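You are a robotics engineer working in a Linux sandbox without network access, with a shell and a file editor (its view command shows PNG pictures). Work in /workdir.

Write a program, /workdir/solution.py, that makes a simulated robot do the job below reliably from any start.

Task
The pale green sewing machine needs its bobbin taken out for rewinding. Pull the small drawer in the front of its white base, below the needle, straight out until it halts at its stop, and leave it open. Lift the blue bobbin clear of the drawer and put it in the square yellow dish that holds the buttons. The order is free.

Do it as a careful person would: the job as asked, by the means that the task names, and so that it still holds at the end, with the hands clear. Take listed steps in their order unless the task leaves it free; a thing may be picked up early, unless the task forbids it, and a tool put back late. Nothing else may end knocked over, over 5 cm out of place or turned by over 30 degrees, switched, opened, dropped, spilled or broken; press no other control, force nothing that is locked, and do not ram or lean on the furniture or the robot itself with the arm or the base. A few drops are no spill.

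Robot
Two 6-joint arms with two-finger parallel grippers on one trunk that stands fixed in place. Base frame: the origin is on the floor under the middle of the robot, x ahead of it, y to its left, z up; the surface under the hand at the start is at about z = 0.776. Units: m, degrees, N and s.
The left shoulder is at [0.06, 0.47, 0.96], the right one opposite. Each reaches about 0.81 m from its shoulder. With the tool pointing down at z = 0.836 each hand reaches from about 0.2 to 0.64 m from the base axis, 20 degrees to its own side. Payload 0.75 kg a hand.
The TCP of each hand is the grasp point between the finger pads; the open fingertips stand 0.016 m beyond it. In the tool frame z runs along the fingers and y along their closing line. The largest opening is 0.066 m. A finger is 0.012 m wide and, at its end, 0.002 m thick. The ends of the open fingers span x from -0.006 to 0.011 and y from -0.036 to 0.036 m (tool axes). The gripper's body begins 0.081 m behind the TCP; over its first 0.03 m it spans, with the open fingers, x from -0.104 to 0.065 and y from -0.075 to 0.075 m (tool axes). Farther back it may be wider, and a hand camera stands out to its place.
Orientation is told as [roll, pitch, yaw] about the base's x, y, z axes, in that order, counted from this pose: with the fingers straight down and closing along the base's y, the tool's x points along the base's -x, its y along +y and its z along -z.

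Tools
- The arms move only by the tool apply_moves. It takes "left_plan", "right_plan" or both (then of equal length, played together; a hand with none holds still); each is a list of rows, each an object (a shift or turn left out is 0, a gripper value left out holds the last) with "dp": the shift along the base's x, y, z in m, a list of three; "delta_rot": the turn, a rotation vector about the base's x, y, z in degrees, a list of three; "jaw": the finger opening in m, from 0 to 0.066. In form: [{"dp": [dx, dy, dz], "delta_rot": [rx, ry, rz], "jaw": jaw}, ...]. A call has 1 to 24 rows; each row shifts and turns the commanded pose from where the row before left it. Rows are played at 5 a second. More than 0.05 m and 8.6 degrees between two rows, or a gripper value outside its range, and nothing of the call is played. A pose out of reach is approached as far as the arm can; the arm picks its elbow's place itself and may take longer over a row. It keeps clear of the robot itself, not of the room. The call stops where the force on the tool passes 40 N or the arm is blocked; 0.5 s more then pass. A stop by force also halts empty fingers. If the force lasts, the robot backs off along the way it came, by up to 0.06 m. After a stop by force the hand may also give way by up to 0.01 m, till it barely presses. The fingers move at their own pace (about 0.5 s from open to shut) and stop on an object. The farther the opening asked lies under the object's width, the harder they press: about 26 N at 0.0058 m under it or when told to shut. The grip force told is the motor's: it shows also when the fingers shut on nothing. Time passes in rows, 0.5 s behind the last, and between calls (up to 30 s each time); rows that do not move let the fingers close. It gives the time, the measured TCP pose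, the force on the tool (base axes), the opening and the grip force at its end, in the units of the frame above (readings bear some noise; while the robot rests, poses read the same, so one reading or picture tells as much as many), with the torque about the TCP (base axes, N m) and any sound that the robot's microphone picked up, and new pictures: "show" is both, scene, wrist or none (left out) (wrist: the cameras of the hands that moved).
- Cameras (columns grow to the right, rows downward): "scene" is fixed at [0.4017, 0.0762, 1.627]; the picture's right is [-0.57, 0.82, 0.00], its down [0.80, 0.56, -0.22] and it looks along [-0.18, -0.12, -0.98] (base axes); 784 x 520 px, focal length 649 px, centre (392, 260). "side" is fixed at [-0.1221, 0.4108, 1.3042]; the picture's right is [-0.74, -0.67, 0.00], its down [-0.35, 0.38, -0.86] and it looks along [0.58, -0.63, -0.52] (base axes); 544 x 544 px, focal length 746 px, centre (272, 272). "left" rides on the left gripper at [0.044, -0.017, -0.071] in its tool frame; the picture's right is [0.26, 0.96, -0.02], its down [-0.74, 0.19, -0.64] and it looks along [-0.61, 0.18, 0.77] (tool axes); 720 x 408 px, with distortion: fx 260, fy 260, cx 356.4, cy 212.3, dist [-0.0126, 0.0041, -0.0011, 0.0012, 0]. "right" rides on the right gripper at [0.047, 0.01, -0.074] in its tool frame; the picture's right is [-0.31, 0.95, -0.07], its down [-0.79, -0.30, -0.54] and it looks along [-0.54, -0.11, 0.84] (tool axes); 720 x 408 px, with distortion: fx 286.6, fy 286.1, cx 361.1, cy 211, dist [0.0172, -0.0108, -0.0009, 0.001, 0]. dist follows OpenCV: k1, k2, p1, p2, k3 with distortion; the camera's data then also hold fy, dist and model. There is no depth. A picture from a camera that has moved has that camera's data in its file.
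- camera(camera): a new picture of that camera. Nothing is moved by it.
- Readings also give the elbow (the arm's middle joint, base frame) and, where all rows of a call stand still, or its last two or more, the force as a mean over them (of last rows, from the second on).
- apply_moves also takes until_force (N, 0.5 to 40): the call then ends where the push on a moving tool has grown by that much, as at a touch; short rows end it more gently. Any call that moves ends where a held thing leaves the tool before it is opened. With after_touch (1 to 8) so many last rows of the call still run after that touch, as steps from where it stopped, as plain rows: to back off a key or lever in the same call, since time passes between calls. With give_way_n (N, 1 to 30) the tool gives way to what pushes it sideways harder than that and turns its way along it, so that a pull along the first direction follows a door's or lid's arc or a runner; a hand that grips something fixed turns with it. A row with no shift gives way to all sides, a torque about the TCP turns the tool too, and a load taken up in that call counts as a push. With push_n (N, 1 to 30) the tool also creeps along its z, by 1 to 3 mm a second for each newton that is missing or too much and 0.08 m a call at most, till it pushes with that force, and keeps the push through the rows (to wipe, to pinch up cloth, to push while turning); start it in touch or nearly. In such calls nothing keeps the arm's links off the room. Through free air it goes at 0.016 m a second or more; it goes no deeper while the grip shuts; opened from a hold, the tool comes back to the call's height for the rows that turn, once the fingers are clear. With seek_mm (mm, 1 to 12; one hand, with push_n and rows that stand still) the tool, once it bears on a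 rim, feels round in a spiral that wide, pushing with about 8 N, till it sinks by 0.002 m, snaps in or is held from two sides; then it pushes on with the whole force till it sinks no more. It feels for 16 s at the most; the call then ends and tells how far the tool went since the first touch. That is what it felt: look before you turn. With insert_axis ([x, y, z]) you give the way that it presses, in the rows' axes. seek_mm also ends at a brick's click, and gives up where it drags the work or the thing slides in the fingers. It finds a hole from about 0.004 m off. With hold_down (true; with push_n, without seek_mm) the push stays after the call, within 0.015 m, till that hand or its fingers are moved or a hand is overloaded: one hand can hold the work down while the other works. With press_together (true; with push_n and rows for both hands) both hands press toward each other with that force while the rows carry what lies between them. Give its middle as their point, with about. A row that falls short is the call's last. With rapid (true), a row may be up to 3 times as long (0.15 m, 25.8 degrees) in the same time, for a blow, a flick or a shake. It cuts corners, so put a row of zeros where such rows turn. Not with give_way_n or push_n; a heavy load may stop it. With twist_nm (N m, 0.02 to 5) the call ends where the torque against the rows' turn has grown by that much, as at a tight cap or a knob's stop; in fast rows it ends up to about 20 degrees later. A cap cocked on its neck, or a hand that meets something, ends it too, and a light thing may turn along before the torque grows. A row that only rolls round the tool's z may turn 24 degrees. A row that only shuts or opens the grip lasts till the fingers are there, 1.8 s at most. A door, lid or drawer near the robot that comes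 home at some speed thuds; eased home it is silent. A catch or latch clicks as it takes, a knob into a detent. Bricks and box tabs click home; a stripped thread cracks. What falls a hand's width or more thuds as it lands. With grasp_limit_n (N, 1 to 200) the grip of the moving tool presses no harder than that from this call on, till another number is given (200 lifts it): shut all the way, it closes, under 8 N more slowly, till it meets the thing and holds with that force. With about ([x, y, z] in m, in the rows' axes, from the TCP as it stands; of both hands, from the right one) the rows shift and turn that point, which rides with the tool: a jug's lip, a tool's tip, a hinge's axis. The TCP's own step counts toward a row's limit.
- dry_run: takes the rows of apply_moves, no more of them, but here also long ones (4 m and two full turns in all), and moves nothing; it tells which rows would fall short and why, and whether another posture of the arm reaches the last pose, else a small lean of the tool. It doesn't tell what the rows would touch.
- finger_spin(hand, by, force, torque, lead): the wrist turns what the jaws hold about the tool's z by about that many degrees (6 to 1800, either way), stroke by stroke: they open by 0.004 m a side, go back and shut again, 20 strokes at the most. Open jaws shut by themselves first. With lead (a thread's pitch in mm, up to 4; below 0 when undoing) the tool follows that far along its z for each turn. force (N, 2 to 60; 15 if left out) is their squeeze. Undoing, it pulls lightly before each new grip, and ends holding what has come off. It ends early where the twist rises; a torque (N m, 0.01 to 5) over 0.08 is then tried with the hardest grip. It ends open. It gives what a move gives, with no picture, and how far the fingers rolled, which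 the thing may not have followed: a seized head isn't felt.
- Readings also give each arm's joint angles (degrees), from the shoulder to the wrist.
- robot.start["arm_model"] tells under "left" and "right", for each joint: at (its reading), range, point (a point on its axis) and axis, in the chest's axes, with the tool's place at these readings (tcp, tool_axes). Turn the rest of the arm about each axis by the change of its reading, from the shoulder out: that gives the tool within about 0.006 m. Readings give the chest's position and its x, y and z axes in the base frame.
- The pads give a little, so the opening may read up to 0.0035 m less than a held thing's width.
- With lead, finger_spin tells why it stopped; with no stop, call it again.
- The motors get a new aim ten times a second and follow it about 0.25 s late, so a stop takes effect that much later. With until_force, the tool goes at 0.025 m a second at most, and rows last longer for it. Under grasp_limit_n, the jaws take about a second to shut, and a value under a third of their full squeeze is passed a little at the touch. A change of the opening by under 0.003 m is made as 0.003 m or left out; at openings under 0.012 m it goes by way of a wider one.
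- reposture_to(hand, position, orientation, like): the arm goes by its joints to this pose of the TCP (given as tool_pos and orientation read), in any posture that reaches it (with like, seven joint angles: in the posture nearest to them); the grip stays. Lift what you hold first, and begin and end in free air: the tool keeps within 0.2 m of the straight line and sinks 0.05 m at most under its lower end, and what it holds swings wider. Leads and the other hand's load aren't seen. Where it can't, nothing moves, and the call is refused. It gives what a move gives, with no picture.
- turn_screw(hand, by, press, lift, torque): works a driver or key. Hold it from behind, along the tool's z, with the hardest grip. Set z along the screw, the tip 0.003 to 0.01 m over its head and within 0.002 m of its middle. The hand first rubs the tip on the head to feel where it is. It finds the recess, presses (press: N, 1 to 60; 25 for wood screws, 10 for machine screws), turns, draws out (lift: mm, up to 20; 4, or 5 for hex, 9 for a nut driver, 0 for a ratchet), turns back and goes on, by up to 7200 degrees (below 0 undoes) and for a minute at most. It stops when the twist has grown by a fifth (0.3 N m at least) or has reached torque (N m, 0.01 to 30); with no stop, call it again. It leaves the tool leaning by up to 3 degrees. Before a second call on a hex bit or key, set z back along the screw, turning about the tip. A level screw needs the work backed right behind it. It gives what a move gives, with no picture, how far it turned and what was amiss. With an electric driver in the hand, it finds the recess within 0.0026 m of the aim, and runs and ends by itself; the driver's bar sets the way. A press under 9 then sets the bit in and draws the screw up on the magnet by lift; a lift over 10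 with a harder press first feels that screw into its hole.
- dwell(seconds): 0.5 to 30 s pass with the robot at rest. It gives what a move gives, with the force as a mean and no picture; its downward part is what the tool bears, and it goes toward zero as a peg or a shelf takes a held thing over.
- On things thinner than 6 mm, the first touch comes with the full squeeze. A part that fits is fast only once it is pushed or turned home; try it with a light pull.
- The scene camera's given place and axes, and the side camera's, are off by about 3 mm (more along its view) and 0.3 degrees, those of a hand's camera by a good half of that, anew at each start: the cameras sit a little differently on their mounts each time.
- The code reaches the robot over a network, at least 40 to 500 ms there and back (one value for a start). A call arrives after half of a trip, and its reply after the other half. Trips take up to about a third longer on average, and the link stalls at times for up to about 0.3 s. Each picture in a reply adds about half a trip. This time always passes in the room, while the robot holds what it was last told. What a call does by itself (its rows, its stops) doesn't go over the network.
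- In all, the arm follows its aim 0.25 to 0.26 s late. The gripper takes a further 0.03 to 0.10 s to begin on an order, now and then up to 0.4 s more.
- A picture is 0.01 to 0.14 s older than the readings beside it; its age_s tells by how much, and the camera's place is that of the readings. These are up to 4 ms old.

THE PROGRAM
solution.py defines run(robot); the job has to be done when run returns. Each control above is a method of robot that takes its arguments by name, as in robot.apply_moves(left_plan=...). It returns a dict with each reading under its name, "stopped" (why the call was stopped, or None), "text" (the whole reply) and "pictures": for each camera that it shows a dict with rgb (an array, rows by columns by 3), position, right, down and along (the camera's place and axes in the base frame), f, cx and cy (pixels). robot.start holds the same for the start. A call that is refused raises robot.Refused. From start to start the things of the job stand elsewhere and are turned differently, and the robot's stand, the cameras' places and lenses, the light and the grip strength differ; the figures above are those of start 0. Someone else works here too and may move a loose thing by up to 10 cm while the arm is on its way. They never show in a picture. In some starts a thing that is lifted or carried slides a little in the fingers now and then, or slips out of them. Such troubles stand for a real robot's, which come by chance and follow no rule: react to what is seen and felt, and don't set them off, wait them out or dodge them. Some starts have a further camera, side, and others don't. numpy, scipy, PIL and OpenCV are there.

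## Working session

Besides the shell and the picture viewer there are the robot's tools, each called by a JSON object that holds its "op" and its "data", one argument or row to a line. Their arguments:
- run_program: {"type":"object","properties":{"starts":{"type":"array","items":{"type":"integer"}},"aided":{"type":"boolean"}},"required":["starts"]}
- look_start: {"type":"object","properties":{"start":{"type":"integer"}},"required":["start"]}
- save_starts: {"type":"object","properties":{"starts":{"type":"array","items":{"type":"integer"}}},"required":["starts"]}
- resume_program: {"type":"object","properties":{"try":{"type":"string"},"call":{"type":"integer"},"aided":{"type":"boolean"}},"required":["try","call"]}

Start 0 reads:
time: 0.0
left_tool_pos: [0.3252, 0.1421, 1.0164]
left_orientation: [0.5, 0.4, 0.0]
left_ft_force: [-0.9, 0.4, -0.5]
left_moment: [-0.02, 0.06, 0.01]
left_gripper_width: 0.0659
left_gripper_force: 0.1
left_joint angles: [51.0, 12.8, 0.0, 81.6, 0.0, 86.2, 51.0]
left_elbow: [0.138, 0.3728, 1.2388]
right_tool_pos: [0.3383, -0.1024, 1.0147]
right_orientation: [-0.5, 0.5, 0.0]
right_ft_force: [0.7, 2.3, 1.6]
right_moment: [-0.04, 0.07, 0.02]
right_gripper_width: 0.0659
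right_gripper_force: 0.1
right_joint angles: [52.8, 21.1, 0.0, 69.6, 0.1, 90.0, 52.7]
right_elbow: [0.1591, -0.3401, 1.2181]
chest position: [0.0001, 0.0001, 0.96]
chest axes: [[1.0, 0.0, 0.0], [0.0, 1.0, 0.0], [0.0, 0.0, 1.0]]
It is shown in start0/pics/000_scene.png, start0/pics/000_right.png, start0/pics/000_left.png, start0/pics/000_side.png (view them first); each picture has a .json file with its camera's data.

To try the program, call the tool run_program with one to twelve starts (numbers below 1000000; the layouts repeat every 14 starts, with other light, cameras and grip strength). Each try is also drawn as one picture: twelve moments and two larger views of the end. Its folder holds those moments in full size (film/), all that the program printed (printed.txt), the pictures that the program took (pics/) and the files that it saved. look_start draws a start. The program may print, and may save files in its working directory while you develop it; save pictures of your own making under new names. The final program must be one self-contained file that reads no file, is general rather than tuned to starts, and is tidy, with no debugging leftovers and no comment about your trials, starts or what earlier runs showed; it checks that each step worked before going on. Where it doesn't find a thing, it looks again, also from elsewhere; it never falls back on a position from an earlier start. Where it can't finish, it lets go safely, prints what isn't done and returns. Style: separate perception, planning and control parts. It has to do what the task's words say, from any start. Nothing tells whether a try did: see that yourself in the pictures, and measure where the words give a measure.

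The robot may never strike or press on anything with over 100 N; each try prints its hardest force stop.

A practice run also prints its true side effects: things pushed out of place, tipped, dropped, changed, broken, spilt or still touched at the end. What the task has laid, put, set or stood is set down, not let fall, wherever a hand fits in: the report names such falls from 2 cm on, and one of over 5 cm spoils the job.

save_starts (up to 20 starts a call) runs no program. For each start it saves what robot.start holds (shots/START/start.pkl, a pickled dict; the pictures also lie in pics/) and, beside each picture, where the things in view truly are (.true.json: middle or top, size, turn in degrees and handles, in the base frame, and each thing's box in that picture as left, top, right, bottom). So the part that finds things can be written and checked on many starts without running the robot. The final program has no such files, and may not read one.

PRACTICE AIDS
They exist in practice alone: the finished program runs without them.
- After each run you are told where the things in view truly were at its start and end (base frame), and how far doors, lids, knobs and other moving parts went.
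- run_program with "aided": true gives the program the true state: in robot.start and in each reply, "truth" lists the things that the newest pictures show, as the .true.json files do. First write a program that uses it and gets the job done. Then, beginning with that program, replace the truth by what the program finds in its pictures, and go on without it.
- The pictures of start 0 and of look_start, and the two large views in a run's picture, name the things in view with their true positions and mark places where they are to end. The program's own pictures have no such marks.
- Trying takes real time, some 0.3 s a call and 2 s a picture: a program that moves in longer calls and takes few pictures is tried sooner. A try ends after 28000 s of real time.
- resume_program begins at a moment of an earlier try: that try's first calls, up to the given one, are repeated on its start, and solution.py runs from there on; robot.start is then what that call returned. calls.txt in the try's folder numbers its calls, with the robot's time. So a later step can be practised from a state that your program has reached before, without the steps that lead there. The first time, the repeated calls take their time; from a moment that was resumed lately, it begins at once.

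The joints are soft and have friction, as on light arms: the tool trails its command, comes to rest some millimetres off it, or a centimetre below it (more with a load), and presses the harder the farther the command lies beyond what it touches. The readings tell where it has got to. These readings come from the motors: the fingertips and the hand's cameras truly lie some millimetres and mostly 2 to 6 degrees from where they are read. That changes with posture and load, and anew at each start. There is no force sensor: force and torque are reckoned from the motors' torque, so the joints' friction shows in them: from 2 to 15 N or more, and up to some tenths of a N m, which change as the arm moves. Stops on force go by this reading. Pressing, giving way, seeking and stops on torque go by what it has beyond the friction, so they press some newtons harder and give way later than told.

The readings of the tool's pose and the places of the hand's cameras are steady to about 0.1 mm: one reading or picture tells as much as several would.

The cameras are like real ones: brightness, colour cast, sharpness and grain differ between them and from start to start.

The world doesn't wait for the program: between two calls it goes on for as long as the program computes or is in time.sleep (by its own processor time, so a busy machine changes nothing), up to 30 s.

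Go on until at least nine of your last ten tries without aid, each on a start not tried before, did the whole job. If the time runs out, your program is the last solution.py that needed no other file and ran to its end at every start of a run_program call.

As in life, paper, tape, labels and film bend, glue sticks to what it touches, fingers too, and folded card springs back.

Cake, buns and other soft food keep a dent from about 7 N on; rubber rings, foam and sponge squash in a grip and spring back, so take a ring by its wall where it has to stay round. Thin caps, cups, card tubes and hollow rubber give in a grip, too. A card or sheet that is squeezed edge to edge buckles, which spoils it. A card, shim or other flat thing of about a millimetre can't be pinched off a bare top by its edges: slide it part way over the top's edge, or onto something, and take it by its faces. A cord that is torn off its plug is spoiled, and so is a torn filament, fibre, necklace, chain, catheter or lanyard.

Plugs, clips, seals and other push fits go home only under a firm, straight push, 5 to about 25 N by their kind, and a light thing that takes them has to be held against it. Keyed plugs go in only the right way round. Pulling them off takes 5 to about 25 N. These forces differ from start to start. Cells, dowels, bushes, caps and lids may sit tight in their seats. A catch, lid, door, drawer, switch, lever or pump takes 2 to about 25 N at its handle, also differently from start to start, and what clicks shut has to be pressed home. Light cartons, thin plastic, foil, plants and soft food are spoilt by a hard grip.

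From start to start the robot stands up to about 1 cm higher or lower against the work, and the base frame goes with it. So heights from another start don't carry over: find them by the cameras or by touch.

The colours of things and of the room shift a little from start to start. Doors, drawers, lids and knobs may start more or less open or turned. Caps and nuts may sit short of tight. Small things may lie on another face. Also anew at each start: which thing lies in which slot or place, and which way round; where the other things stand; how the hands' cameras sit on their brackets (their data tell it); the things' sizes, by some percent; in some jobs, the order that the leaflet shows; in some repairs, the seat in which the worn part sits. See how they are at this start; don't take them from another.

```bash
cd /workdir; ls -laR . | head -50; cat start0/pics/*.json; nproc; python3 -c "import cv2, scipy, numpy; print(cv2.__version__, scipy.__version__, numpy.__version__)"; pip list 2>/dev/null
```

```text
.:
total 16
drwxr-xr-x  4 agent agent 4096 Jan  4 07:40 .
drwxr-xr-x 22 root  root  4096 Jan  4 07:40 ..
drwxr-xr-x  2 agent agent 4096 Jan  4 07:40 pics
drwxr-xr-x  3 agent agent 4096 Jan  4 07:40 start0

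./pics:
total 8
drwxr-xr-x 2 agent agent 4096 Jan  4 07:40 .
drwxr-xr-x 4 agent agent 4096 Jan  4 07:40 ..

./start0:
total 12
drwxr-xr-x 3 agent agent 4096 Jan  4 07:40 .
drwxr-xr-x 4 agent agent 4096 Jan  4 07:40 ..
drwxr-xr-x 2 agent agent 4096 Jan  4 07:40 pics

./start0/pics:
total 1808
drwxr-xr-x 2 agent agent   4096 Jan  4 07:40 .
drwxr-xr-x 3 agent agent   4096 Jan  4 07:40 ..
-rw-r--r-- 1 agent agent    276 Jan  1  1970 000_left.json
-rw-r--r-- 1 agent agent 369445 Jan  1  1970 000_left.png
-rw-r--r-- 1 agent agent    277 Jan  1  1970 000_right.json
-rw-r--r-- 1 agent agent 416226 Jan  1  1970 000_right.png
-rw-r--r-- 1 agent agent    196 Jan  1  1970 000_scene.json
-rw-r--r-- 1 agent agent 593571 Jan  1  1970 000_scene.png
-rw-r--r-- 1 agent agent    199 Jan  1  1970 000_side.json
-rw-r--r-- 1 agent agent 440327 Jan  1  1970 000_side.png
{"position": [0.2813, 0.1249, 1.0882], "right": [-0.2648, 0.9639, 0.0281], "down": [0.7477, 0.1868, 0.6372], "along": [0.609, 0.1897, -0.7702], "f": 260.0, "cx": 356.4, "cy": 212.3, "fy": 260.0, "dist": [-0.0126, 0.0041, -0.0011, 0.0012, 0], "model": "radial", "age_s": 0.106}{"position": [0.2922, -0.093, 1.0888], "right": [0.3119, 0.9484, 0.0579], "down": [0.7901, -0.2928, 0.5385], "along": [0.5277, -0.1222, -0.8406], "f": 286.6, "cx": 361.1, "cy": 211.0, "fy": 286.1, "dist": [0.0172, -0.0108, -0.0009, 0.001, 0], "model": "radial", "age_s": 0.138}{"position": [0.4017, 0.0762, 1.627], "right": [-0.5695, 0.822, 0.0], "down": [0.8022, 0.5557, -0.2184], "along": [-0.1795, -0.1244, -0.9759], "f": 649.3, "cx": 392.0, "cy": 260.0, "age_s": 0.118}{"position": [-0.1221, 0.4108, 1.3042], "right": [-0.7386, -0.6741, 0.0], "down": [-0.3486, 0.3819, -0.8559], "along": [0.577, -0.6322, -0.5171], "f": 746.3, "cx": 272.0, "cy": 272.0, "age_s":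 0.128}2
4.12.0 1.16.1 2.3.5
```

View /workdir/start0/pics/000_scene.png

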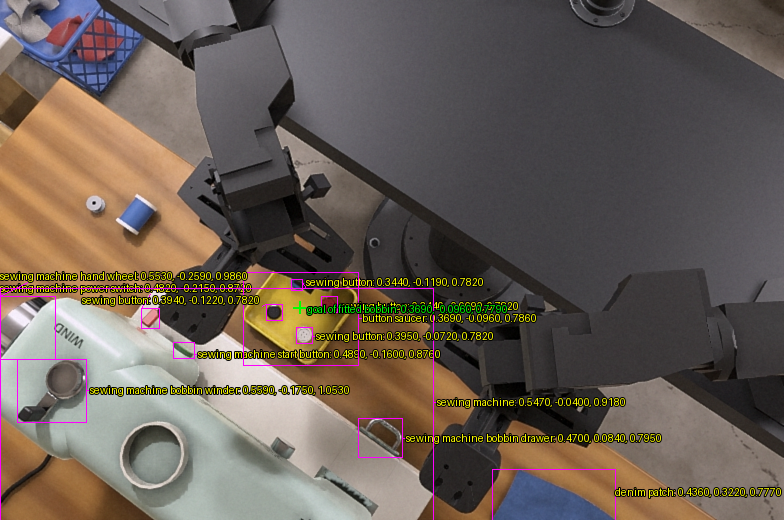

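View /workdir/start0/pics/000_right.png

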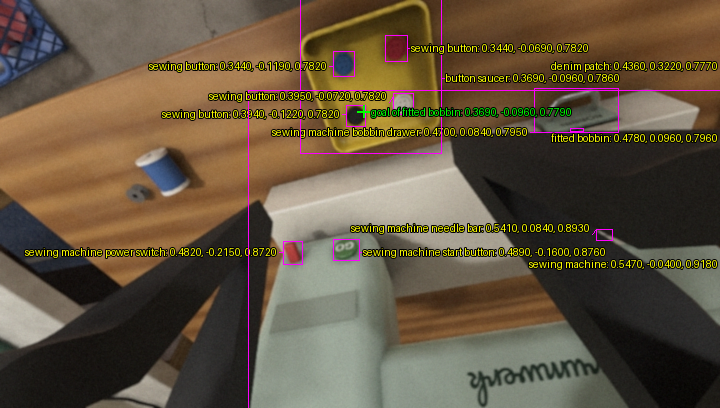

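View /workdir/start0/pics/000_left.png

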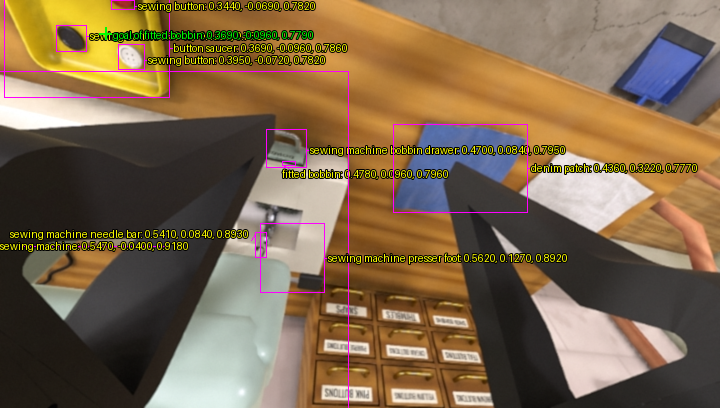

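View /workdir/start0/pics/000_side.png

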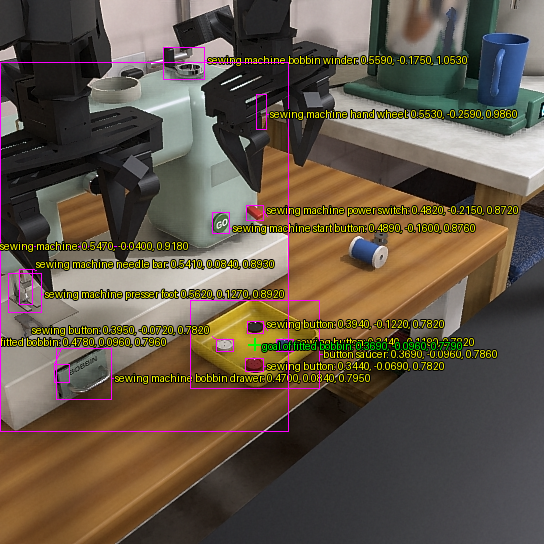

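{"op": "save_starts", "data": {
  "starts": [0,1,2,3,4,5,6,7,8,9,10,11,12,13,14,15,16,17,18,19]
}}

```text
shots/0: start.pkl, pics/000_scene.true.json, pics/000_right.true.json, pics/000_left.true.json, pics/000_side.true.json
shots/1: start.pkl, pics/000_scene.true.json, pics/000_right.true.json, pics/000_left.true.json, pics/000_side.true.json
shots/2: start.pkl, pics/000_scene.true.json, pics/000_right.true.json, pics/000_left.true.json, pics/000_side.true.json
shots/3: start.pkl, pics/000_scene.true.json, pics/000_right.true.json, pics/000_left.true.json, pics/000_side.true.json
shots/4: start.pkl, pics/000_scene.true.json, pics/000_right.true.json, pics/000_left.true.json, pics/000_side.true.json
shots/5: start.pkl, pics/000_scene.true.json, pics/000_right.true.json, pics/000_left.true.json, pics/000_side.true.json
shots/6: start.pkl, pics/000_scene.true.json, pics/000_right.true.json, pics/000_left.true.json, pics/000_side.true.json
shots/7: start.pkl, pics/000_scene.true.json, pics/000_right.true.json, pics/000_left.true.json, pics/000_side.true.json
shots/8: start.pkl, pics/000_scene.true.json, pics/000_right.true.json, pics/000_left.true.json, pics/000_side.true.json
shots/9: start.pkl, pics/000_scene.true.json, pics/000_right.true.json, pics/000_left.true.json, pics/000_side.true.json
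shots/10: start.pkl, pics/000_scene.true.json, pics/000_right.true.json, pics/000_left.true.json, pics/000_side.true.json
shots/11: start.pkl, pics/000_scene.true.json, pics/000_right.true.json, pics/000_left.true.json, pics/000_side.true.json
shots/12: start.pkl, pics/000_scene.true.json, pics/000_right.true.json, pics/000_left.true.json, pics/000_side.true.json
shots/13: start.pkl, pics/000_scene.true.json, pics/000_right.true.json, pics/000_left.true.json, pics/000_side.true.json
shots/14: start.pkl, pics/000_scene.true.json, pics/000_right.true.json, pics/000_left.true.json, pics/000_side.true.json
shots/15: start.pkl, pics/000_scene.true.json, pics/000_right.true.json, pics/000_left.true.json, pics/000_side.true.json
shots/16: start.pkl, pics/000_scene.true.json, pics/000_right.true.json, pics/000_left.true.json, pics/000_side.true.json
shots/17: start.pkl, pics/000_scene.true.json, pics/000_right.true.json, pics/000_left.true.json, pics/000_side.true.json
shots/18: start.pkl, pics/000_scene.true.json, pics/000_right.true.json, pics/000_left.true.json, pics/000_side.true.json
shots/19: start.pkl, pics/000_scene.true.json, pics/000_right.true.json, pics/000_left.true.json, pics/000_side.true.json
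```

```bash
cd /workdir; ls shots/0 shots/0/pics; python3 -m json.tool shots/0/pics/000_side.true.json | tr -d ' \n' | sed 's/},{/},\n{/g'; echo; python3 -c "
import pickle
d=pickle.load(open('shots/0/start.pkl','rb'))
for k,v in d.items():
    if k=='pictures':
        for c,p in v.items(): print(c,{a:(b if a!='rgb' else b.shape) for a,b in p.items()})
    else: print(k,':',v)
"
```

```text
shots/0:
pics
start.pkl

shots/0/pics:
000_left.json
000_left.png
000_left.true.json
000_right.json
000_right.png
000_right.true.json
000_scene.json
000_scene.png
000_scene.true.json
000_side.json
000_side.png
000_side.true.json
{"time_s":0.0,"things":[{"name":"sewingmachinebobbindrawer","centre":[0.47,0.084,0.795],"handles":[[0.427,0.084,0.8]],"moves":"slides","axis":[-1.0,0.0,0.0],"now":0.0,"shut_open":[0.0,0.055],"box":[56,348,111,399]},
{"name":"fittedbobbin","centre":[0.478,0.096,0.796],"size":[0.019,0.019,0.012],"yaw":30.0,"tilt":0,"foot_top_z":[0.791,0.802],"box":[54,364,69,382]},
{"name":"buttonsaucer","top":[0.369,-0.096,0.779],"size":[0.1,0.1],"yaw":180.0},
{"name":"sewingmachinestartbutton","centre":[0.489,-0.16,0.876],"handles":[[0.486,-0.16,0.876]],"moves":"slides","axis":[1.0,0.0,0.0],"now":-0.0,"shut_open":[0.0,0.003],"box":[212,212,229,233]},
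{"name":"sewingmachinepowerswitch","centre":[0.482,-0.215,0.872],"handles":[[0.477,-0.215,0.87]],"moves":"turns","axis":[0.0,1.0,0.0],"pivot":[0.492,-0.215,0.876],"now":-0.0,"shut_open":[0.0,36.0],"box":[246,205,263,220]},
{"name":"sewingmachinebobbinwinder","centre":[0.559,-0.175,1.053],"handles":[[0.583,-0.175,1.066]],"moves":"slides","axis":[0.0,-1.0,0.0],"now":0.0,"shut_open":[0.0,0.02],"box":[163,47,204,79]},
{"name":"sewingbutton","centre":[0.344,-0.119,0.782],"size":[0.02,0.019,0.004],"yaw":180.0,"tilt":0,"foot_top_z":[0.78,0.784],"box":[276,339,293,351]},
{"name":"buttonsaucer","centre":[0.369,-0.096,0.786],"size":[0.113,0.113,0.022],"yaw":180.0,"tilt":0,"foot_top_z":[0.776,0.797],"box":[190,300,319,388]},
{"name":"sewingbutton","centre":[0.344,-0.069,0.782],"size":[0.02,0.019,0.004],"yaw":180.0,"tilt":0,"foot_top_z":[0.78,0.784],"box":[245,358,263,371]},
{"name":"sewingbutton","centre":[0.394,-0.122,0.782],"size":[0.02,0.019,0.004],"yaw":180.0,"tilt":0,"foot_top_z":[0.78,0.784],"box":[247,321,263,333]},
{"name":"sewingmachine","centre":[0.547,-0.04,0.918],"size":[0.42,0.19,0.284],"yaw":-90.0,"tilt":0,"foot_top_z":[0.776,1.06],"box":[0,62,288,431]},
{"name":"sewingbutton","centre":[0.395,-0.072,0.782],"size":[0.02,0.019,0.004],"yaw":180.0,"tilt":0,"foot_top_z":[0.78,0.784],"box":[216,339,233,351]},
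{"name":"sewingmachineneedlebar","centre":[0.541,0.084,0.893],"moves":"slides","axis":[0.0,0.0,-1.0],"now":-0.0,"shut_open":[0.0,0.012],"box":[19,269,32,304]},
{"name":"sewingmachinehandwheel","centre":[0.553,-0.259,0.986],"moves":"turns","axis":[0.0,-1.0,0.0],"pivot":[0.553,-0.25,0.986],"now":0.0,"shut_open":[0.0,360.0],"box":[256,94,266,129]},
{"name":"sewingmachinepresserfoot","centre":[0.562,0.127,0.892],"handles":[[0.563,0.15,0.901]],"moves":"slides","axis":[0.0,0.0,-1.0],"now":0.0,"shut_open":[0.0,0.012],"box":[8,273,41,312]},
{"name":"denimpatch","centre":[0.436,0.322,0.777],"corners":[[0.361,0.383,0.777],[0.378,0.247,0.778],[0.515,0.258,0.778],[0.498,0.395,0.777]],"top_z":0.781,"own_corners":[[0.515,0.258,0.778],[0.498,0.395,0.777],[0.361,0.383,0.777],[0.378,0.247,0.778]],"lies_open":1.0}]}
stopped : None
text : time: 0.0
left_tool_pos: [0.3252, 0.1421, 1.0164]
left_orientation: [0.5, 0.4, 0.0]
left_ft_force: [-0.9, 0.4, -0.5]
left_moment: [-0.02, 0.06, 0.01]
left_gripper_width: 0.0659
left_gripper_force: 0.1
left_joint angles: [51.0, 12.8, 0.0, 81.6, 0.0, 86.2, 51.0]
left_elbow: [0.138, 0.3728, 1.2388]
right_tool_pos: [0.3383, -0.1024, 1.0147]
right_orientation: [-0.5, 0.5, 0.0]
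right_ft_force: [0.7, 2.3, 1.6]
right_moment: [-0.04, 0.07, 0.02]
right_gripper_width: 0.0659
right_gripper_force: 0.1
right_joint angles: [52.8, 21.1, 0.0, 69.6, 0.1, 90.0, 52.7]
right_elbow: [0.1591, -0.3401, 1.2181]
chest position: [0.0001, 0.0001, 0.96]
chest axes: [[1.0, 0.0, 0.0], [0.0, 1.0, 0.0], [0.0, 0.0, 1.0]]
time : 0.0
left_tool_pos : [0.3252, 0.1421, 1.0164]
left_orientation : [0.5, 0.4, 0.0]
left_ft_force : [-0.9, 0.4, -0.5]
left_moment : [-0.02, 0.06, 0.01]
left_gripper_width : 0.0659
left_gripper_force : 0.1
left_joint angles : [51.0, 12.8, 0.0, 81.6, 0.0, 86.2, 51.0]
left_elbow : [0.138, 0.3728, 1.2388]
right_tool_pos : [0.3383, -0.1024, 1.0147]
right_orientation : [-0.5, 0.5, 0.0]
right_ft_force : [0.7, 2.3, 1.6]
right_moment : [-0.04, 0.07, 0.02]
right_gripper_width : 0.0659
right_gripper_force : 0.1
right_joint angles : [52.8, 21.1, 0.0, 69.6, 0.1, 90.0, 52.7]
right_elbow : [0.1591, -0.3401, 1.2181]
chest position : [0.0001, 0.0001, 0.96]
chest axes : [[1.0, 0.0, 0.0], [0.0, 1.0, 0.0], [0.0, 0.0, 1.0]]
scene {'position': array([0.4017, 0.0762, 1.627 ]), 'right': array([-0.5695,  0.822 ,  0.    ]), 'down': array([ 0.8022,  0.5557, -0.2184]), 'along': array([-0.1795, -0.1244, -0.9759]), 'f': 649.3, 'cx': 392.0, 'cy': 260.0, 'age_s': 0.118, 'rgb': (520, 784, 3)}
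right {'position': array([ 0.2922, -0.093 ,  1.0888]), 'right': array([0.3119, 0.9484, 0.0579]), 'down': array([ 0.7901, -0.2928,  0.5385]), 'along': array([ 0.5277, -0.1222, -0.8406]), 'f': 286.6, 'cx': 361.1, 'cy': 211.0, 'fy': 286.1, 'dist': array([ 0.0172, -0.0108, -0.0009,  0.001 ,  0.    ]), 'model': 'radial', 'age_s': 0.138, 'rgb': (408, 720, 3)}
left {'position': array([0.2813, 0.1249, 1.0882]), 'right': array([-0.2648,  0.9639,  0.0281]), 'down': array([0.7477, 0.1868, 0.6372]), 'along': array([ 0.609 ,  0.1897, -0.7702]), 'f': 260.0, 'cx': 356.4, 'cy': 212.3, 'fy': 260.0, 'dist': array([-0.0126,  0.0041, -0.0011,  0.0012,  0.    ]), 'model': 'radial', 'age_s': 0.106, 'rgb': (408, 720, 3)}
side {'position': array([-0.1221,  0.4108,  1.3042]), 'right': array([-0.7386, -0.6741,  0.    ]), 'down': array([-0.3486,  0.3819, -0.8559]), 'along': array([ 0.577 , -0.6322, -0.5171]), 'f': 746.3, 'cx': 272.0, 'cy': 272.0, 'age_s': 0.128, 'rgb': (544, 544, 3)}
arm_model : {'left': {'at': [51.04, 12.85, 0.01, 81.57, 0.03, 86.21, 51.03], 'range': [[-175.0, 175.0], [-104.0, 70.0], [0.0, 0.0], [2.0, 178.0], [-175.0, 175.0], [-105.0, 126.0], [-175.0, 175.0]], 'point': [[0.06, 0.47, -0.048], [0.06, 0.47, 0.0], [0.06, 0.47, 0.0], [0.1384, 0.373, 0.2792], [0.2638, 0.2179, 0.2638], [0.3265, 0.1404, 0.2561], [0.3257, 0.1413, 0.1514]], 'axis': [[0.0, 0.0, -1.0], [0.7776, 0.6287, 0.0], [0.0, 0.0, 0.0], [0.7776, 0.6287, 0.0], [-0.6269, 0.7753, 0.0771], [0.7776, 0.6288, -0.0004], [0.0073, -0.0084, 0.9999]], 'slides': [False, False, False, False, False, False, False], 'tcp': [0.3251, 0.1421, 0.0564], 'tool_axes': [[-1.0, -0.0006, 0.0065], [-0.0006, 1.0, 0.0084], [-0.0065, 0.0084, -0.9999]]}, 'right': {'at': [52.8, 21.13, 0.0, 69.61, 0.11, 90.0, 52.71], 'range': [[-175.0, 175.0], [-104.0,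 70.0], [0.0, 0.0], [2.0, 178.0], [-175.0, 175.0], [-105.0, 126.0], [-175.0, 175.0]], 'point': [[0.06, -0.47, -0.0481], [0.06, -0.47, 0.0], [0.06, -0.47, 0.0], [0.159, -0.3396, 0.2584], [0.2799, -0.1803, 0.2558], [0.3403, -0.1007, 0.2545], [0.3393, -0.1016, 0.1498]], 'axis': [[0.0, 0.0, 1.0], [-0.7966, 0.6046, 0.0], [0.0, 0.0, 0.0], [-0.7966, 0.6046, 0.0], [0.6045, 0.7965, -0.0129], [-0.7965, 0.6046, 0.0019], [-0.0093, -0.0091, -0.9999]], 'slides': [False, False, False, False, False, False, False], 'tcp': [0.3385, -0.1025, 0.0548], 'tool_axes': [[-1.0, -0.0008, 0.0085], [-0.0009, 1.0, -0.0091], [-0.0085, -0.0091, -0.9999]]}}
```

```bash
cd /workdir; mkdir -p dev; cat > dev/mont.py <<'E'
import cv2, numpy as np, sys
def mont(ims, cols, out, scale=1.0, labels=None):
    ims=[cv2.resize(i,None,fx=scale,fy=scale,interpolation=cv2.INTER_AREA if scale<1 else cv2.INTER_CUBIC) if scale!=1 else i.copy() for i in ims]
    h=max(i.shape[0] for i in ims); w=max(i.shape[1] for i in ims)
    rows=(len(ims)+cols-1)//cols
    M=np.zeros((rows*h,cols*w,3),np.uint8)
    for k,i in enumerate(ims):
        if labels: cv2.putText(i,str(labels[k]),(4,16),0,0.55,(0,255,255),2)
        M[k//cols*h:k//cols*h+i.shape[0],k%cols*w:k%cols*w+i.shape[1]]=i
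    cv2.imwrite(out,M)
if __name__=='__main__':
    out,cols,scale=sys.argv[1],int(sys.argv[2]),float(sys.argv[3])
    fs=sys.argv[4:]
    mont([cv2.imread(f) for f in fs],cols,out,scale,[f.replace('/pics/','/').replace('shots/','').replace('tries/','')[-30:] for f in fs])
E
python3 dev/mont.py dev/a.png 4 0.6 $(for i in $(seq 0 15); do echo shots/$i/pics/000_scene.png; done); python3 dev/mont.py dev/b.png 5 0.7 $(for i in $(seq 0 14); do echo shots/$i/pics/000_side.png; done)
```

```text
(no output)
```

```bash
cd /workdir; ls dev; ls shots/*/pics/000_side.png | wc -l; cat > dev/tr.py <<'E'
import json,pickle,glob,numpy as np,sys
def truth(s):
    T={}
    for f in glob.glob(f'/workdir/shots/{s}/pics/*.true.json'):
        for t in json.load(open(f))['things']:
            n=t['name']+('_top' if 'top' in t else '')
            if n=='sewing button': T.setdefault(n,{})[tuple(t['centre'])]=t
            else: T[n]=t
    return T
def start(s): return pickle.load(open(f'/workdir/shots/{s}/start.pkl','rb'))
if __name__=='__main__':
  for s in map(int,sys.argv[1:]):
    T=truth(s); d=start(s)
    D=T.get('sewing machine bobbin drawer',{}); B=T.get('fitted bobbin',{}); S=T.get('button saucer',{}); M=T['sewing machine']
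    print(s,list(d['pictures']),'M',M['centre'],M['size'],M['yaw'],M['foot_top_z'])
    print('   D',D.get('centre'),D.get('handles'),D.get('axis'),D.get('now'),D.get('shut_open'),'B',B.get('centre'),B.get('size'),B.get('tilt'))
    print('   S',S.get('centre'),S.get('size'),S.get('yaw'),'L',d['left_tool_pos'],'R',d['right_tool_pos'], 'scene',d['pictures']['scene']['position'], len(T['sewing button']))
    print('   ',[k for k in T if not k.startswith('sewing')])
E
python3 dev/tr.py $(seq 0 19)
```

```text
a.png
b.png
mont.py
20
0 ['scene', 'right', 'left', 'side'] M [0.547, -0.04, 0.918] [0.42, 0.19, 0.284] -90.0 [0.776, 1.06]
   D [0.47, 0.084, 0.795] [[0.427, 0.084, 0.8]] [-1.0, 0.0, 0.0] 0.0 [0.0, 0.055] B [0.478, 0.096, 0.796] [0.019, 0.019, 0.012] 0
   S [0.369, -0.096, 0.786] [0.113, 0.113, 0.022] 180.0 L [0.3252, 0.1421, 1.0164] R [0.3383, -0.1024, 1.0147] scene [0.4017 0.0762 1.627 ] 4
    ['fitted bobbin', 'button saucer_top', 'button saucer', 'denim patch']
1 ['scene', 'right', 'left', 'side'] M [0.552, -0.253, 0.929] [0.42, 0.19, 0.284] -97.0 [0.787, 1.071]
   D [0.49, -0.12, 0.807] [[0.448, -0.115, 0.811]] [-0.99, 0.11, 0.0] 0.0 [0.0, 0.055] B None None None
   S [0.354, -0.427, 0.798] [0.115, 0.115, 0.021] 2.0 L [0.3536, 0.0086, 0.9909] R [0.32, -0.4215, 1.0358] scene [ 0.4459 -0.2152  1.7085] 4
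    ['button saucer_top', 'button saucer', 'denim patch', 'thread spool']
2 ['scene', 'right', 'left', 'side'] M [0.536, 0.044, 0.932] [0.42, 0.19, 0.284] -85.0 [0.79, 1.074]
   D [0.449, 0.162, 0.81] [[0.406, 0.158, 0.814]] [-1.0, -0.09, 0.0] 0.0 [0.0, 0.055] B [0.455, 0.16, 0.811] [0.019, 0.019, 0.012] 0
   S [0.336, 0.06, 0.8] [0.111, 0.111, 0.021] -6.0 L [0.4231, 0.3866, 0.9968] R [0.3512, -0.0435, 1.0074] scene [0.1076 0.2864 1.6485] 4
    ['fitted bobbin', 'button saucer_top', 'denim patch', 'button saucer']
3 ['scene', 'right', 'left', 'side'] M [0.619, 0.398, 0.929] [0.42, 0.19, 0.284] -93.0 [0.787, 1.071]
   D [0.549, 0.527, 0.807] [[0.506, 0.529, 0.811]] [-1.0, 0.05, 0.0] 0.0 [0.0, 0.055] B [0.568, 0.535, 0.808] [0.019, 0.019, 0.012] 0
   S [0.455, 0.433, 0.797] [0.111, 0.111, 0.019] -2.0 L [0.3391, 0.4671, 0.9996] R [0.2874, 0.0341, 0.9666] scene [0.4643 0.5215 1.6893] 4
    ['fitted bobbin', 'button saucer_top', 'thread spool', 'button saucer', 'empty bobbin']
4 ['scene', 'right', 'left', 'side'] M [0.534, -0.127, 0.923] [0.42, 0.19, 0.284] -96.0 [0.781, 1.065]
   D [0.471, 0.005, 0.801] [[0.428, 0.009, 0.805]] [-0.99, 0.1, 0.0] 0.0 [0.0, 0.055] B [0.47, 0.009, 0.802] [0.019, 0.019, 0.012] 0
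   S [0.338, -0.102, 0.792] [0.116, 0.116, 0.021] -57.0 L [0.3411, 0.0942, 1.011] R [0.3306, -0.1261, 1.0263] scene [ 0.0402 -0.0151  1.5989] 4
    ['fitted bobbin', 'button saucer_top', 'button saucer', 'denim patch']
5 ['scene', 'right', 'left', 'side'] M [0.538, -0.073, 0.914] [0.42, 0.19, 0.284] -95.0 [0.772, 1.056]
   D [0.472, 0.058, 0.792] [[0.43, 0.062, 0.796]] [-1.0, 0.08, 0.0] 0.0 [0.0, 0.055] B [0.481, 0.071, 0.793] [0.019, 0.019, 0.012] 0
   S [0.35, -0.195, 0.783] [0.119, 0.119, 0.021] 163.0 L [0.3199, 0.1519, 1.056] R [0.272, -0.1025, 1.0726] scene [0.4635 0.0044 1.6554] 4
    ['fitted bobbin', 'button saucer_top', 'button saucer', 'denim patch']
6 ['scene', 'right', 'left', 'side'] M [0.655, -0.112, 0.918] [0.42, 0.19, 0.284] -90.0 [0.776, 1.06]
   D [0.578, 0.012, 0.796] [[0.535, 0.012, 0.8]] [-1.0, -0.01, 0.0] 0.0 [0.0, 0.055] B [0.591, 0.024, 0.797] [0.019, 0.019, 0.012] 0
   S [0.458, -0.209, 0.786] [0.11, 0.11, 0.02] -79.0 L [0.339, 0.1037, 0.9892] R [0.3181, -0.1557, 1.0425] scene [0.3451 0.0641 1.6426] 4
    ['fitted bobbin', 'button saucer_top', 'button saucer', 'denim patch']
7 ['scene', 'right', 'left', 'side'] M [0.581, -0.039, 0.922] [0.42, 0.19, 0.284] -86.0 [0.78, 1.064]
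   D [0.496, 0.08, 0.8] [[0.453, 0.077, 0.804]] [-1.0, -0.07, 0.0] 0.0 [0.0, 0.055] B [0.509, 0.07, 0.801] [0.019, 0.019, 0.012] 0
   S [0.41, -0.177, 0.791] [0.106, 0.106, 0.021] 6.0 L [0.2612, 0.1276, 1.0829] R [0.3247, -0.141, 1.0005] scene [0.5158 0.1271 1.6163] 4
    ['fitted bobbin', 'button saucer_top', 'button saucer', 'thread spool']
8 ['scene', 'right', 'left', 'side'] M [0.592, -0.035, 0.914] [0.42, 0.19, 0.284] -86.0 [0.772, 1.056]
   D [0.507, 0.084, 0.792] [[0.465, 0.081, 0.796]] [-1.0, -0.07, 0.0] 0.0 [0.0, 0.055] B [0.528, 0.093, 0.793] [0.019, 0.019, 0.012] 0
   S [0.43, -0.138, 0.782] [0.11, 0.11, 0.02] -176.0 L [0.3262, 0.1384, 1.0182] R [0.3821, -0.1692, 0.9748] scene [ 0.5511 -0.1326  1.6091] 4
    ['fitted bobbin', 'button saucer_top', 'button saucer', 'thread spool']
9 ['scene', 'right', 'left', 'side'] M [0.571, -0.036, 0.915] [0.42, 0.19, 0.284] -85.0 [0.773, 1.057]
   D [0.484, 0.081, 0.792] [[0.441, 0.077, 0.797]] [-1.0, -0.09, 0.0] 0.0 [0.0, 0.055] B [0.486, 0.08, 0.793] [0.019, 0.019, 0.012] 0
   S [0.38, -0.114, 0.782] [0.117, 0.117, 0.019] -105.0 L [0.3688, 0.1975, 1.019] R [0.329, -0.1317, 1.0415] scene [0.3178 0.0561 1.6655] 4
    ['fitted bobbin', 'button saucer_top', 'button saucer', 'denim patch', 'thread spool']
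10 ['scene', 'right', 'left', 'side'] M [0.611, -0.111, 0.92] [0.42, 0.19, 0.284] -90.0 [0.778, 1.062]
   D [0.533, 0.014, 0.798] [[0.491, 0.013, 0.802]] [-1.0, -0.01, 0.0] 0.0 [0.0, 0.055] B [0.548, 0.005, 0.799] [0.019, 0.019, 0.012] 0
   S [0.418, -0.226, 0.788] [0.116, 0.116, 0.019] -119.0 L [0.3386, 0.1039, 1.0074] R [0.3233, -0.1439, 1.042] scene [-0.0718  0.4394  1.1922] 4
    ['fitted bobbin', 'button saucer_top', 'button saucer', 'denim patch']
11 ['scene', 'right', 'left', 'side'] M [0.541, -0.023, 0.925] [0.42, 0.19, 0.284] -89.0 [0.783, 1.067]
   D [0.462, 0.1, 0.803] [[0.419, 0.099, 0.807]] [-1.0, -0.03, 0.0] 0.0 [0.0, 0.055] B None None None
   S [0.345, -0.064, 0.793] [0.115, 0.115, 0.019] 111.0 L [0.3732, 0.189, 0.9977] R [0.3425, -0.0904, 1.0054] scene [ 0.0195 -0.0099  1.6035] 4
    ['button saucer_top', 'button saucer', 'denim patch', 'thread spool']
12 ['scene', 'right', 'left', 'side'] M [0.595, -0.183, 0.92] [0.42, 0.19, 0.284] -87.0 [0.778, 1.062]
   D [0.512, -0.062, 0.798] [[0.47, -0.065, 0.802]] [-1.0, -0.05, 0.0] 0.0 [0.0, 0.055] B None None None
   S [0.409, -0.21, 0.787] [0.115, 0.115, 0.019] 159.0 L [0.3407, 0.0972, 1.0133] R [0.3969, -0.3356, 1.0673] scene [ 0.2958 -0.0308  1.6443] 4
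    ['button saucer_top', 'denim patch', 'button saucer', 'thread spool']
13 ['scene', 'right', 'left', 'side'] M [0.589, -0.142, 0.921] [0.42, 0.19, 0.284] -84.0 [0.779, 1.063]
   D [0.499, -0.026, 0.799] [[0.457, -0.031, 0.803]] [-0.99, -0.11, 0.0] 0.0 [0.0, 0.055] B None None None
   S [0.405, -0.208, 0.789] [0.116, 0.116, 0.019] -50.0 L [0.3377, 0.107, 1.0502] R [0.3531, -0.2243, 1.0471] scene [0.4401 0.0581 1.6521] 4
    ['button saucer_top', 'button saucer', 'denim patch', 'thread spool']
14 ['scene', 'right', 'left', 'side'] M [0.547, -0.04, 0.918] [0.42, 0.19, 0.284] -90.0 [0.776, 1.06]
   D [0.47, 0.084, 0.795] [[0.427, 0.084, 0.8]] [-1.0, 0.0, 0.0] 0.0 [0.0, 0.055] B None None None
   S [0.369, -0.096, 0.786] [0.113, 0.113, 0.022] 180.0 L [0.3538, 0.2241, 1.0197] R [0.3292, -0.1305, 1.043] scene [ 0.0362 -0.0463  1.604 ] 4
    ['button saucer_top', 'button saucer', 'denim patch', 'thread spool', 'empty bobbin']
15 ['scene', 'right', 'left', 'side'] M [0.552, -0.253, 0.929] [0.42, 0.19, 0.284] -97.0 [0.787, 1.071]
   D [0.49, -0.12, 0.807] [[0.448, -0.115, 0.811]] [-0.99, 0.11, 0.0] 0.0 [0.0, 0.055] B None None None
   S [0.354, -0.427, 0.798] [0.115, 0.115, 0.021] 2.0 L [0.3532, 0.0216, 0.9878] R [0.3241, -0.411, 1.0975] scene [ 0.4479 -0.1964  1.7129] 4
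    ['button saucer_top', 'denim patch', 'button saucer', 'thread spool', 'empty bobbin']
16 ['scene', 'right', 'left', 'side'] M [0.536, 0.044, 0.932] [0.42, 0.19, 0.284] -85.0 [0.79, 1.074]
   D [0.449, 0.162, 0.81] [[0.406, 0.158, 0.814]] [-1.0, -0.09, 0.0] 0.0 [0.0, 0.055] B [0.455, 0.16, 0.811] [0.019, 0.019, 0.012] 0
   S [0.336, 0.06, 0.8] [0.111, 0.111, 0.021] -6.0 L [0.3935, 0.4367, 1.0417] R [0.3535, 0.0107, 0.9681] scene [0.0445 0.2513 1.674 ] 4
    ['fitted bobbin', 'button saucer_top', 'button saucer', 'denim patch', 'handkerchief', 'thread spool']
17 ['scene', 'right', 'left', 'side'] M [0.619, 0.398, 0.929] [0.42, 0.19, 0.284] -93.0 [0.787, 1.071]
   D [0.549, 0.527, 0.807] [[0.506, 0.529, 0.811]] [-1.0, 0.05, 0.0] 0.0 [0.0, 0.055] B None None None
   S [0.455, 0.433, 0.797] [0.111, 0.111, 0.019] -2.0 L [0.3423, 0.4285, 1.0218] R [0.2869, 0.039, 0.9666] scene [0.5774 0.2472 1.7075] 4
    ['button saucer_top', 'thread spool', 'empty bobbin', 'button saucer']
18 ['scene', 'right', 'left', 'side'] M [0.534, -0.127, 0.923] [0.42, 0.19, 0.284] -96.0 [0.781, 1.065]
   D [0.471, 0.005, 0.801] [[0.428, 0.009, 0.805]] [-0.99, 0.1, 0.0] 0.0 [0.0, 0.055] B [0.47, 0.009, 0.802] [0.019, 0.019, 0.012] 0
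   S [0.338, -0.102, 0.792] [0.116, 0.116, 0.021] -57.0 L [0.2661, 0.1156, 1.0856] R [0.3092, -0.1727, 1.0653] scene [0.027  0.0337 1.5927] 4
    ['fitted bobbin', 'button saucer_top', 'button saucer', 'thread spool']
19 ['scene', 'right', 'left', 'side'] M [0.538, -0.073, 0.914] [0.42, 0.19, 0.284] -95.0 [0.772, 1.056]
   D [0.472, 0.058, 0.792] [[0.43, 0.062, 0.796]] [-1.0, 0.08, 0.0] 0.0 [0.0, 0.055] B None None None
   S [0.35, -0.195, 0.783] [0.119, 0.119, 0.021] 163.0 L [0.2672, 0.1134, 1.0667] R [0.3121, -0.1685, 1.0774] scene [ 0.0038 -0.063   1.6009] 4
    ['button saucer_top', 'button saucer', 'thread spool', 'denim patch']
```

View /workdir/dev/a.png

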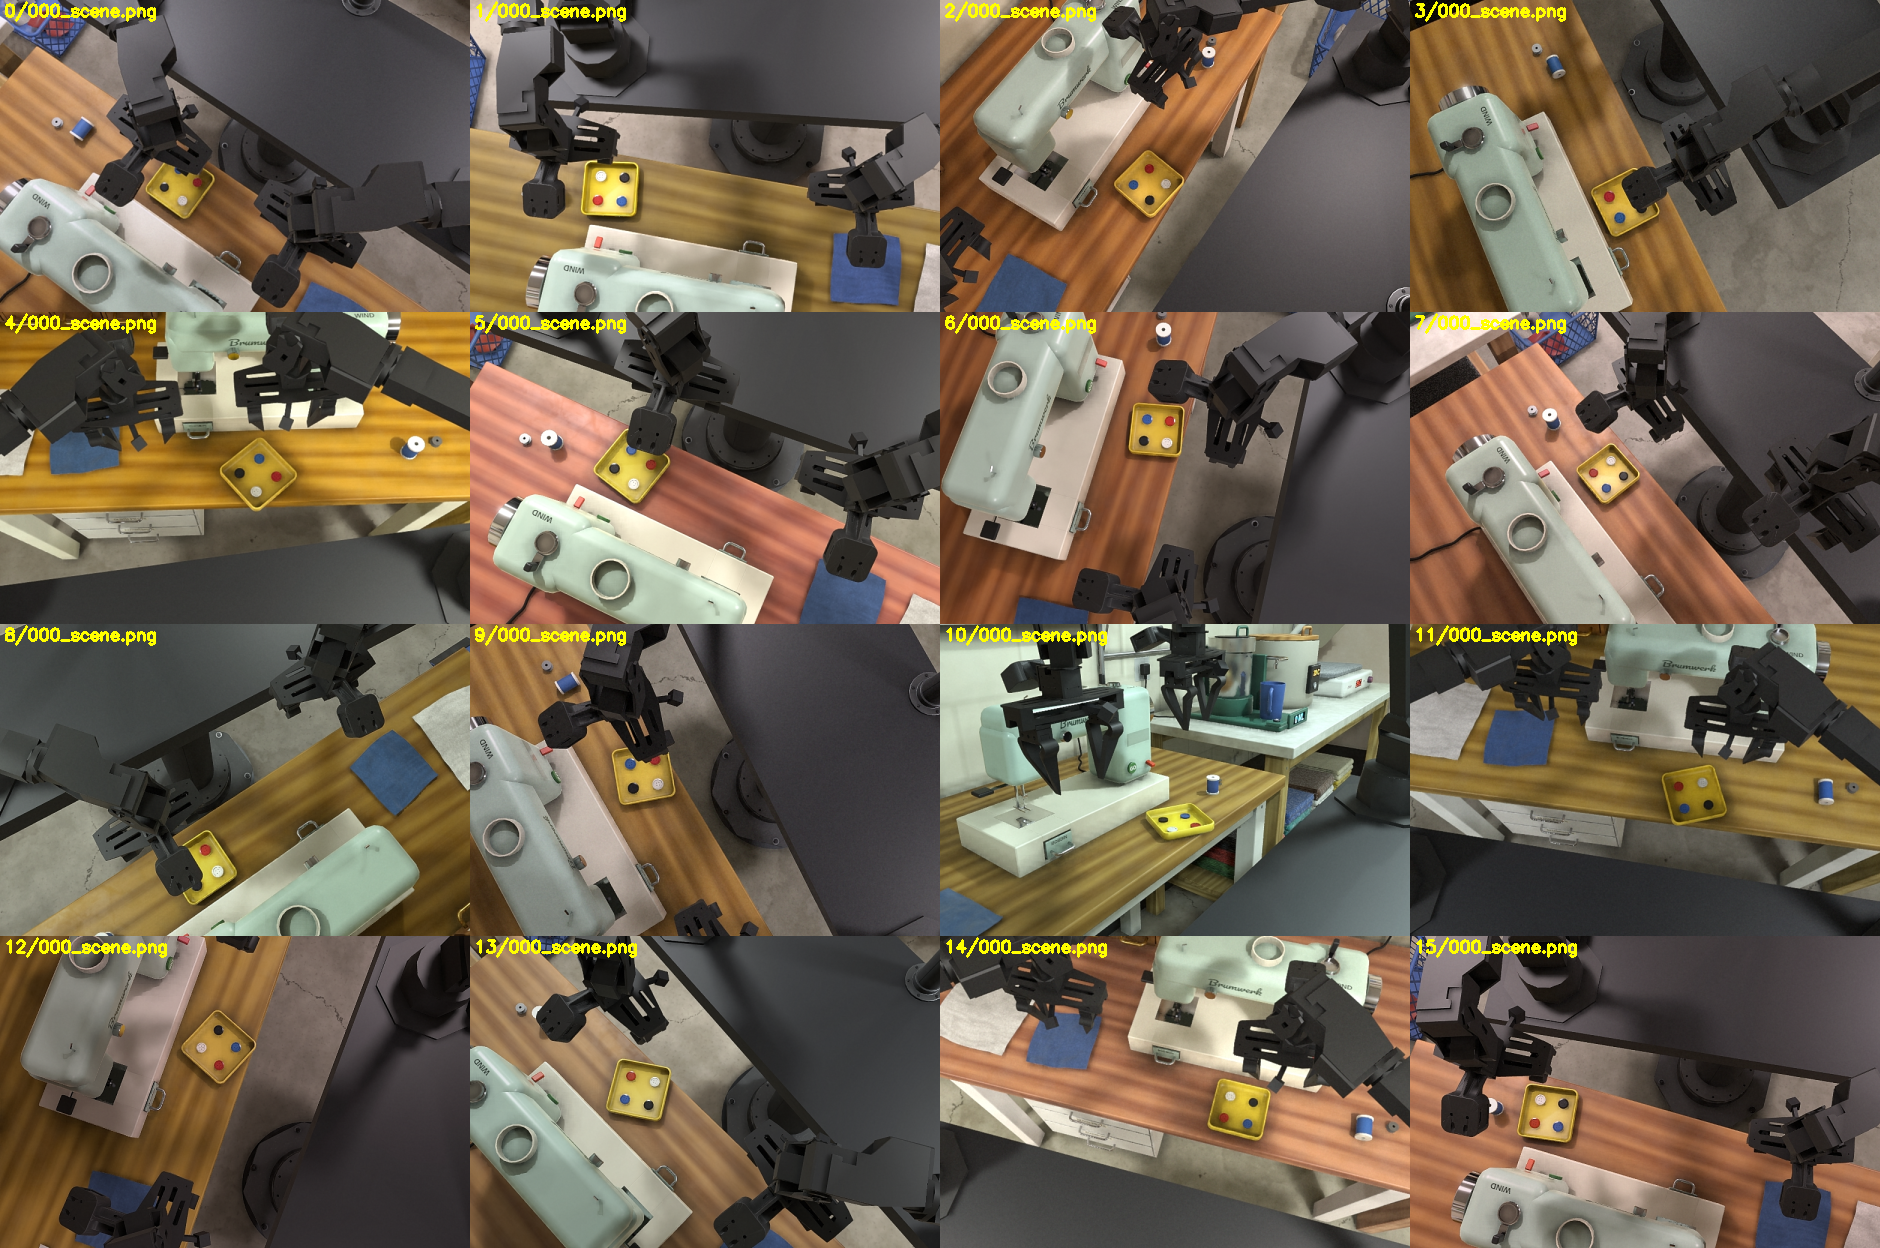

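View /workdir/dev/b.png

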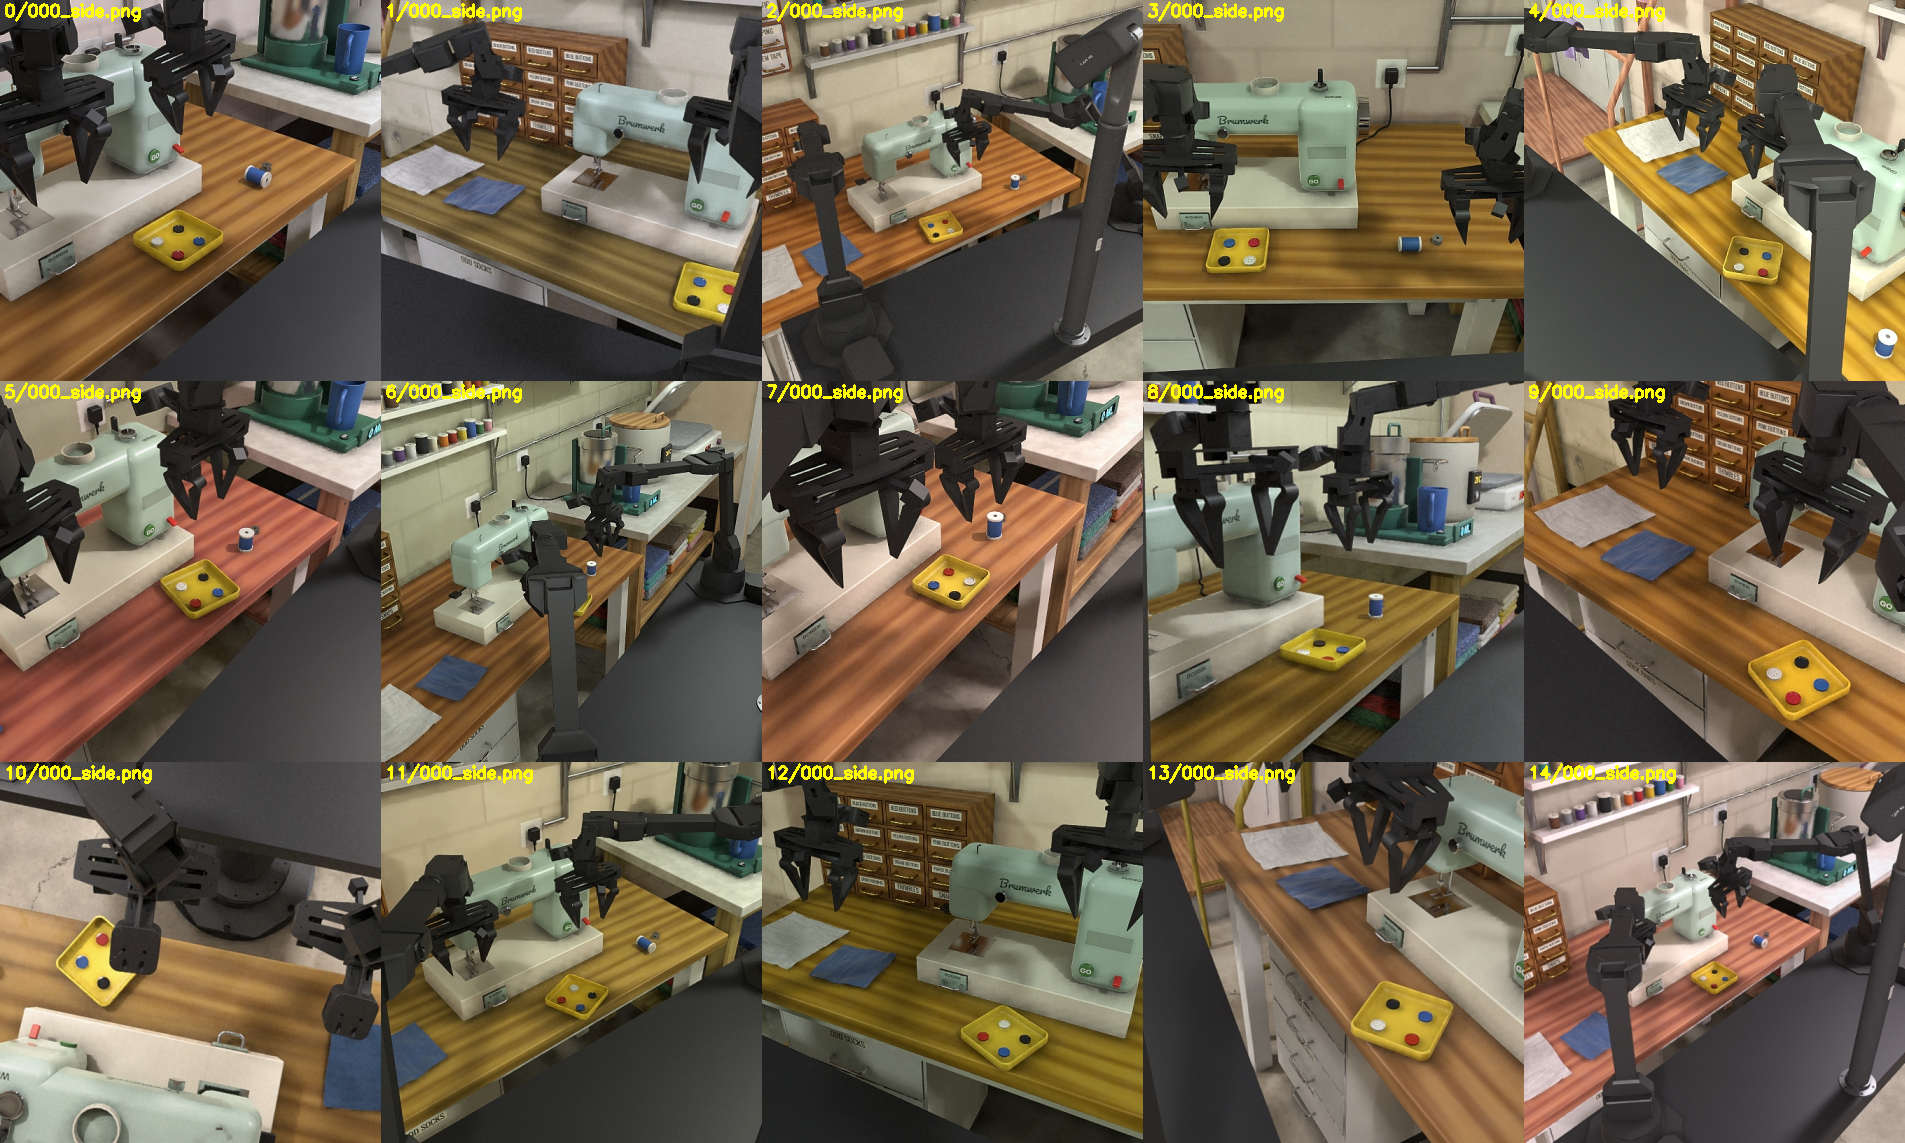

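```bash
cd /workdir; python3 dev/mont.py dev/a.png 3 0.85 $(for i in $(seq 0 11); do echo shots/$i/pics/000_left.png; done); cat > dev/crop.py <<'E'
import sys; sys.path.insert(0,'/workdir/dev')
from tr import *; from mont import mont; import cv2
def proj(p,X):
    d=np.asarray(X,float)-p['position']; z=d@p['along']
    return np.array([p['cx']+p['f']*(d@p['right'])/z,p['cy']+p['f']*(d@p['down'])/z]),z
ims=[];lab=[]
for s in range(12):
    d=start(s);T=truth(s)
    for c in ['scene','side']:
        p=d['pictures'][c]; u,z=proj(p,T['sewing machine bobbin drawer']['handles'][0])
        k=300/(0.11*p['f']/z)
        M=np.array([[k,0,150-k*u[0]],[0,k,150-k*u[1]]])
        im=cv2.warpAffine(p['rgb'][...,::-1],M,(300,300),flags=cv2.INTER_CUBIC); cv2.circle(im,(150,150),2,(0,0,255),-1)
        ims.append(im);lab.append(f'{s}{c}')
mont(ims,6,'/workdir/dev/b.png',1,lab)
E
python3 dev/crop.py
```

```text
(no output)
```

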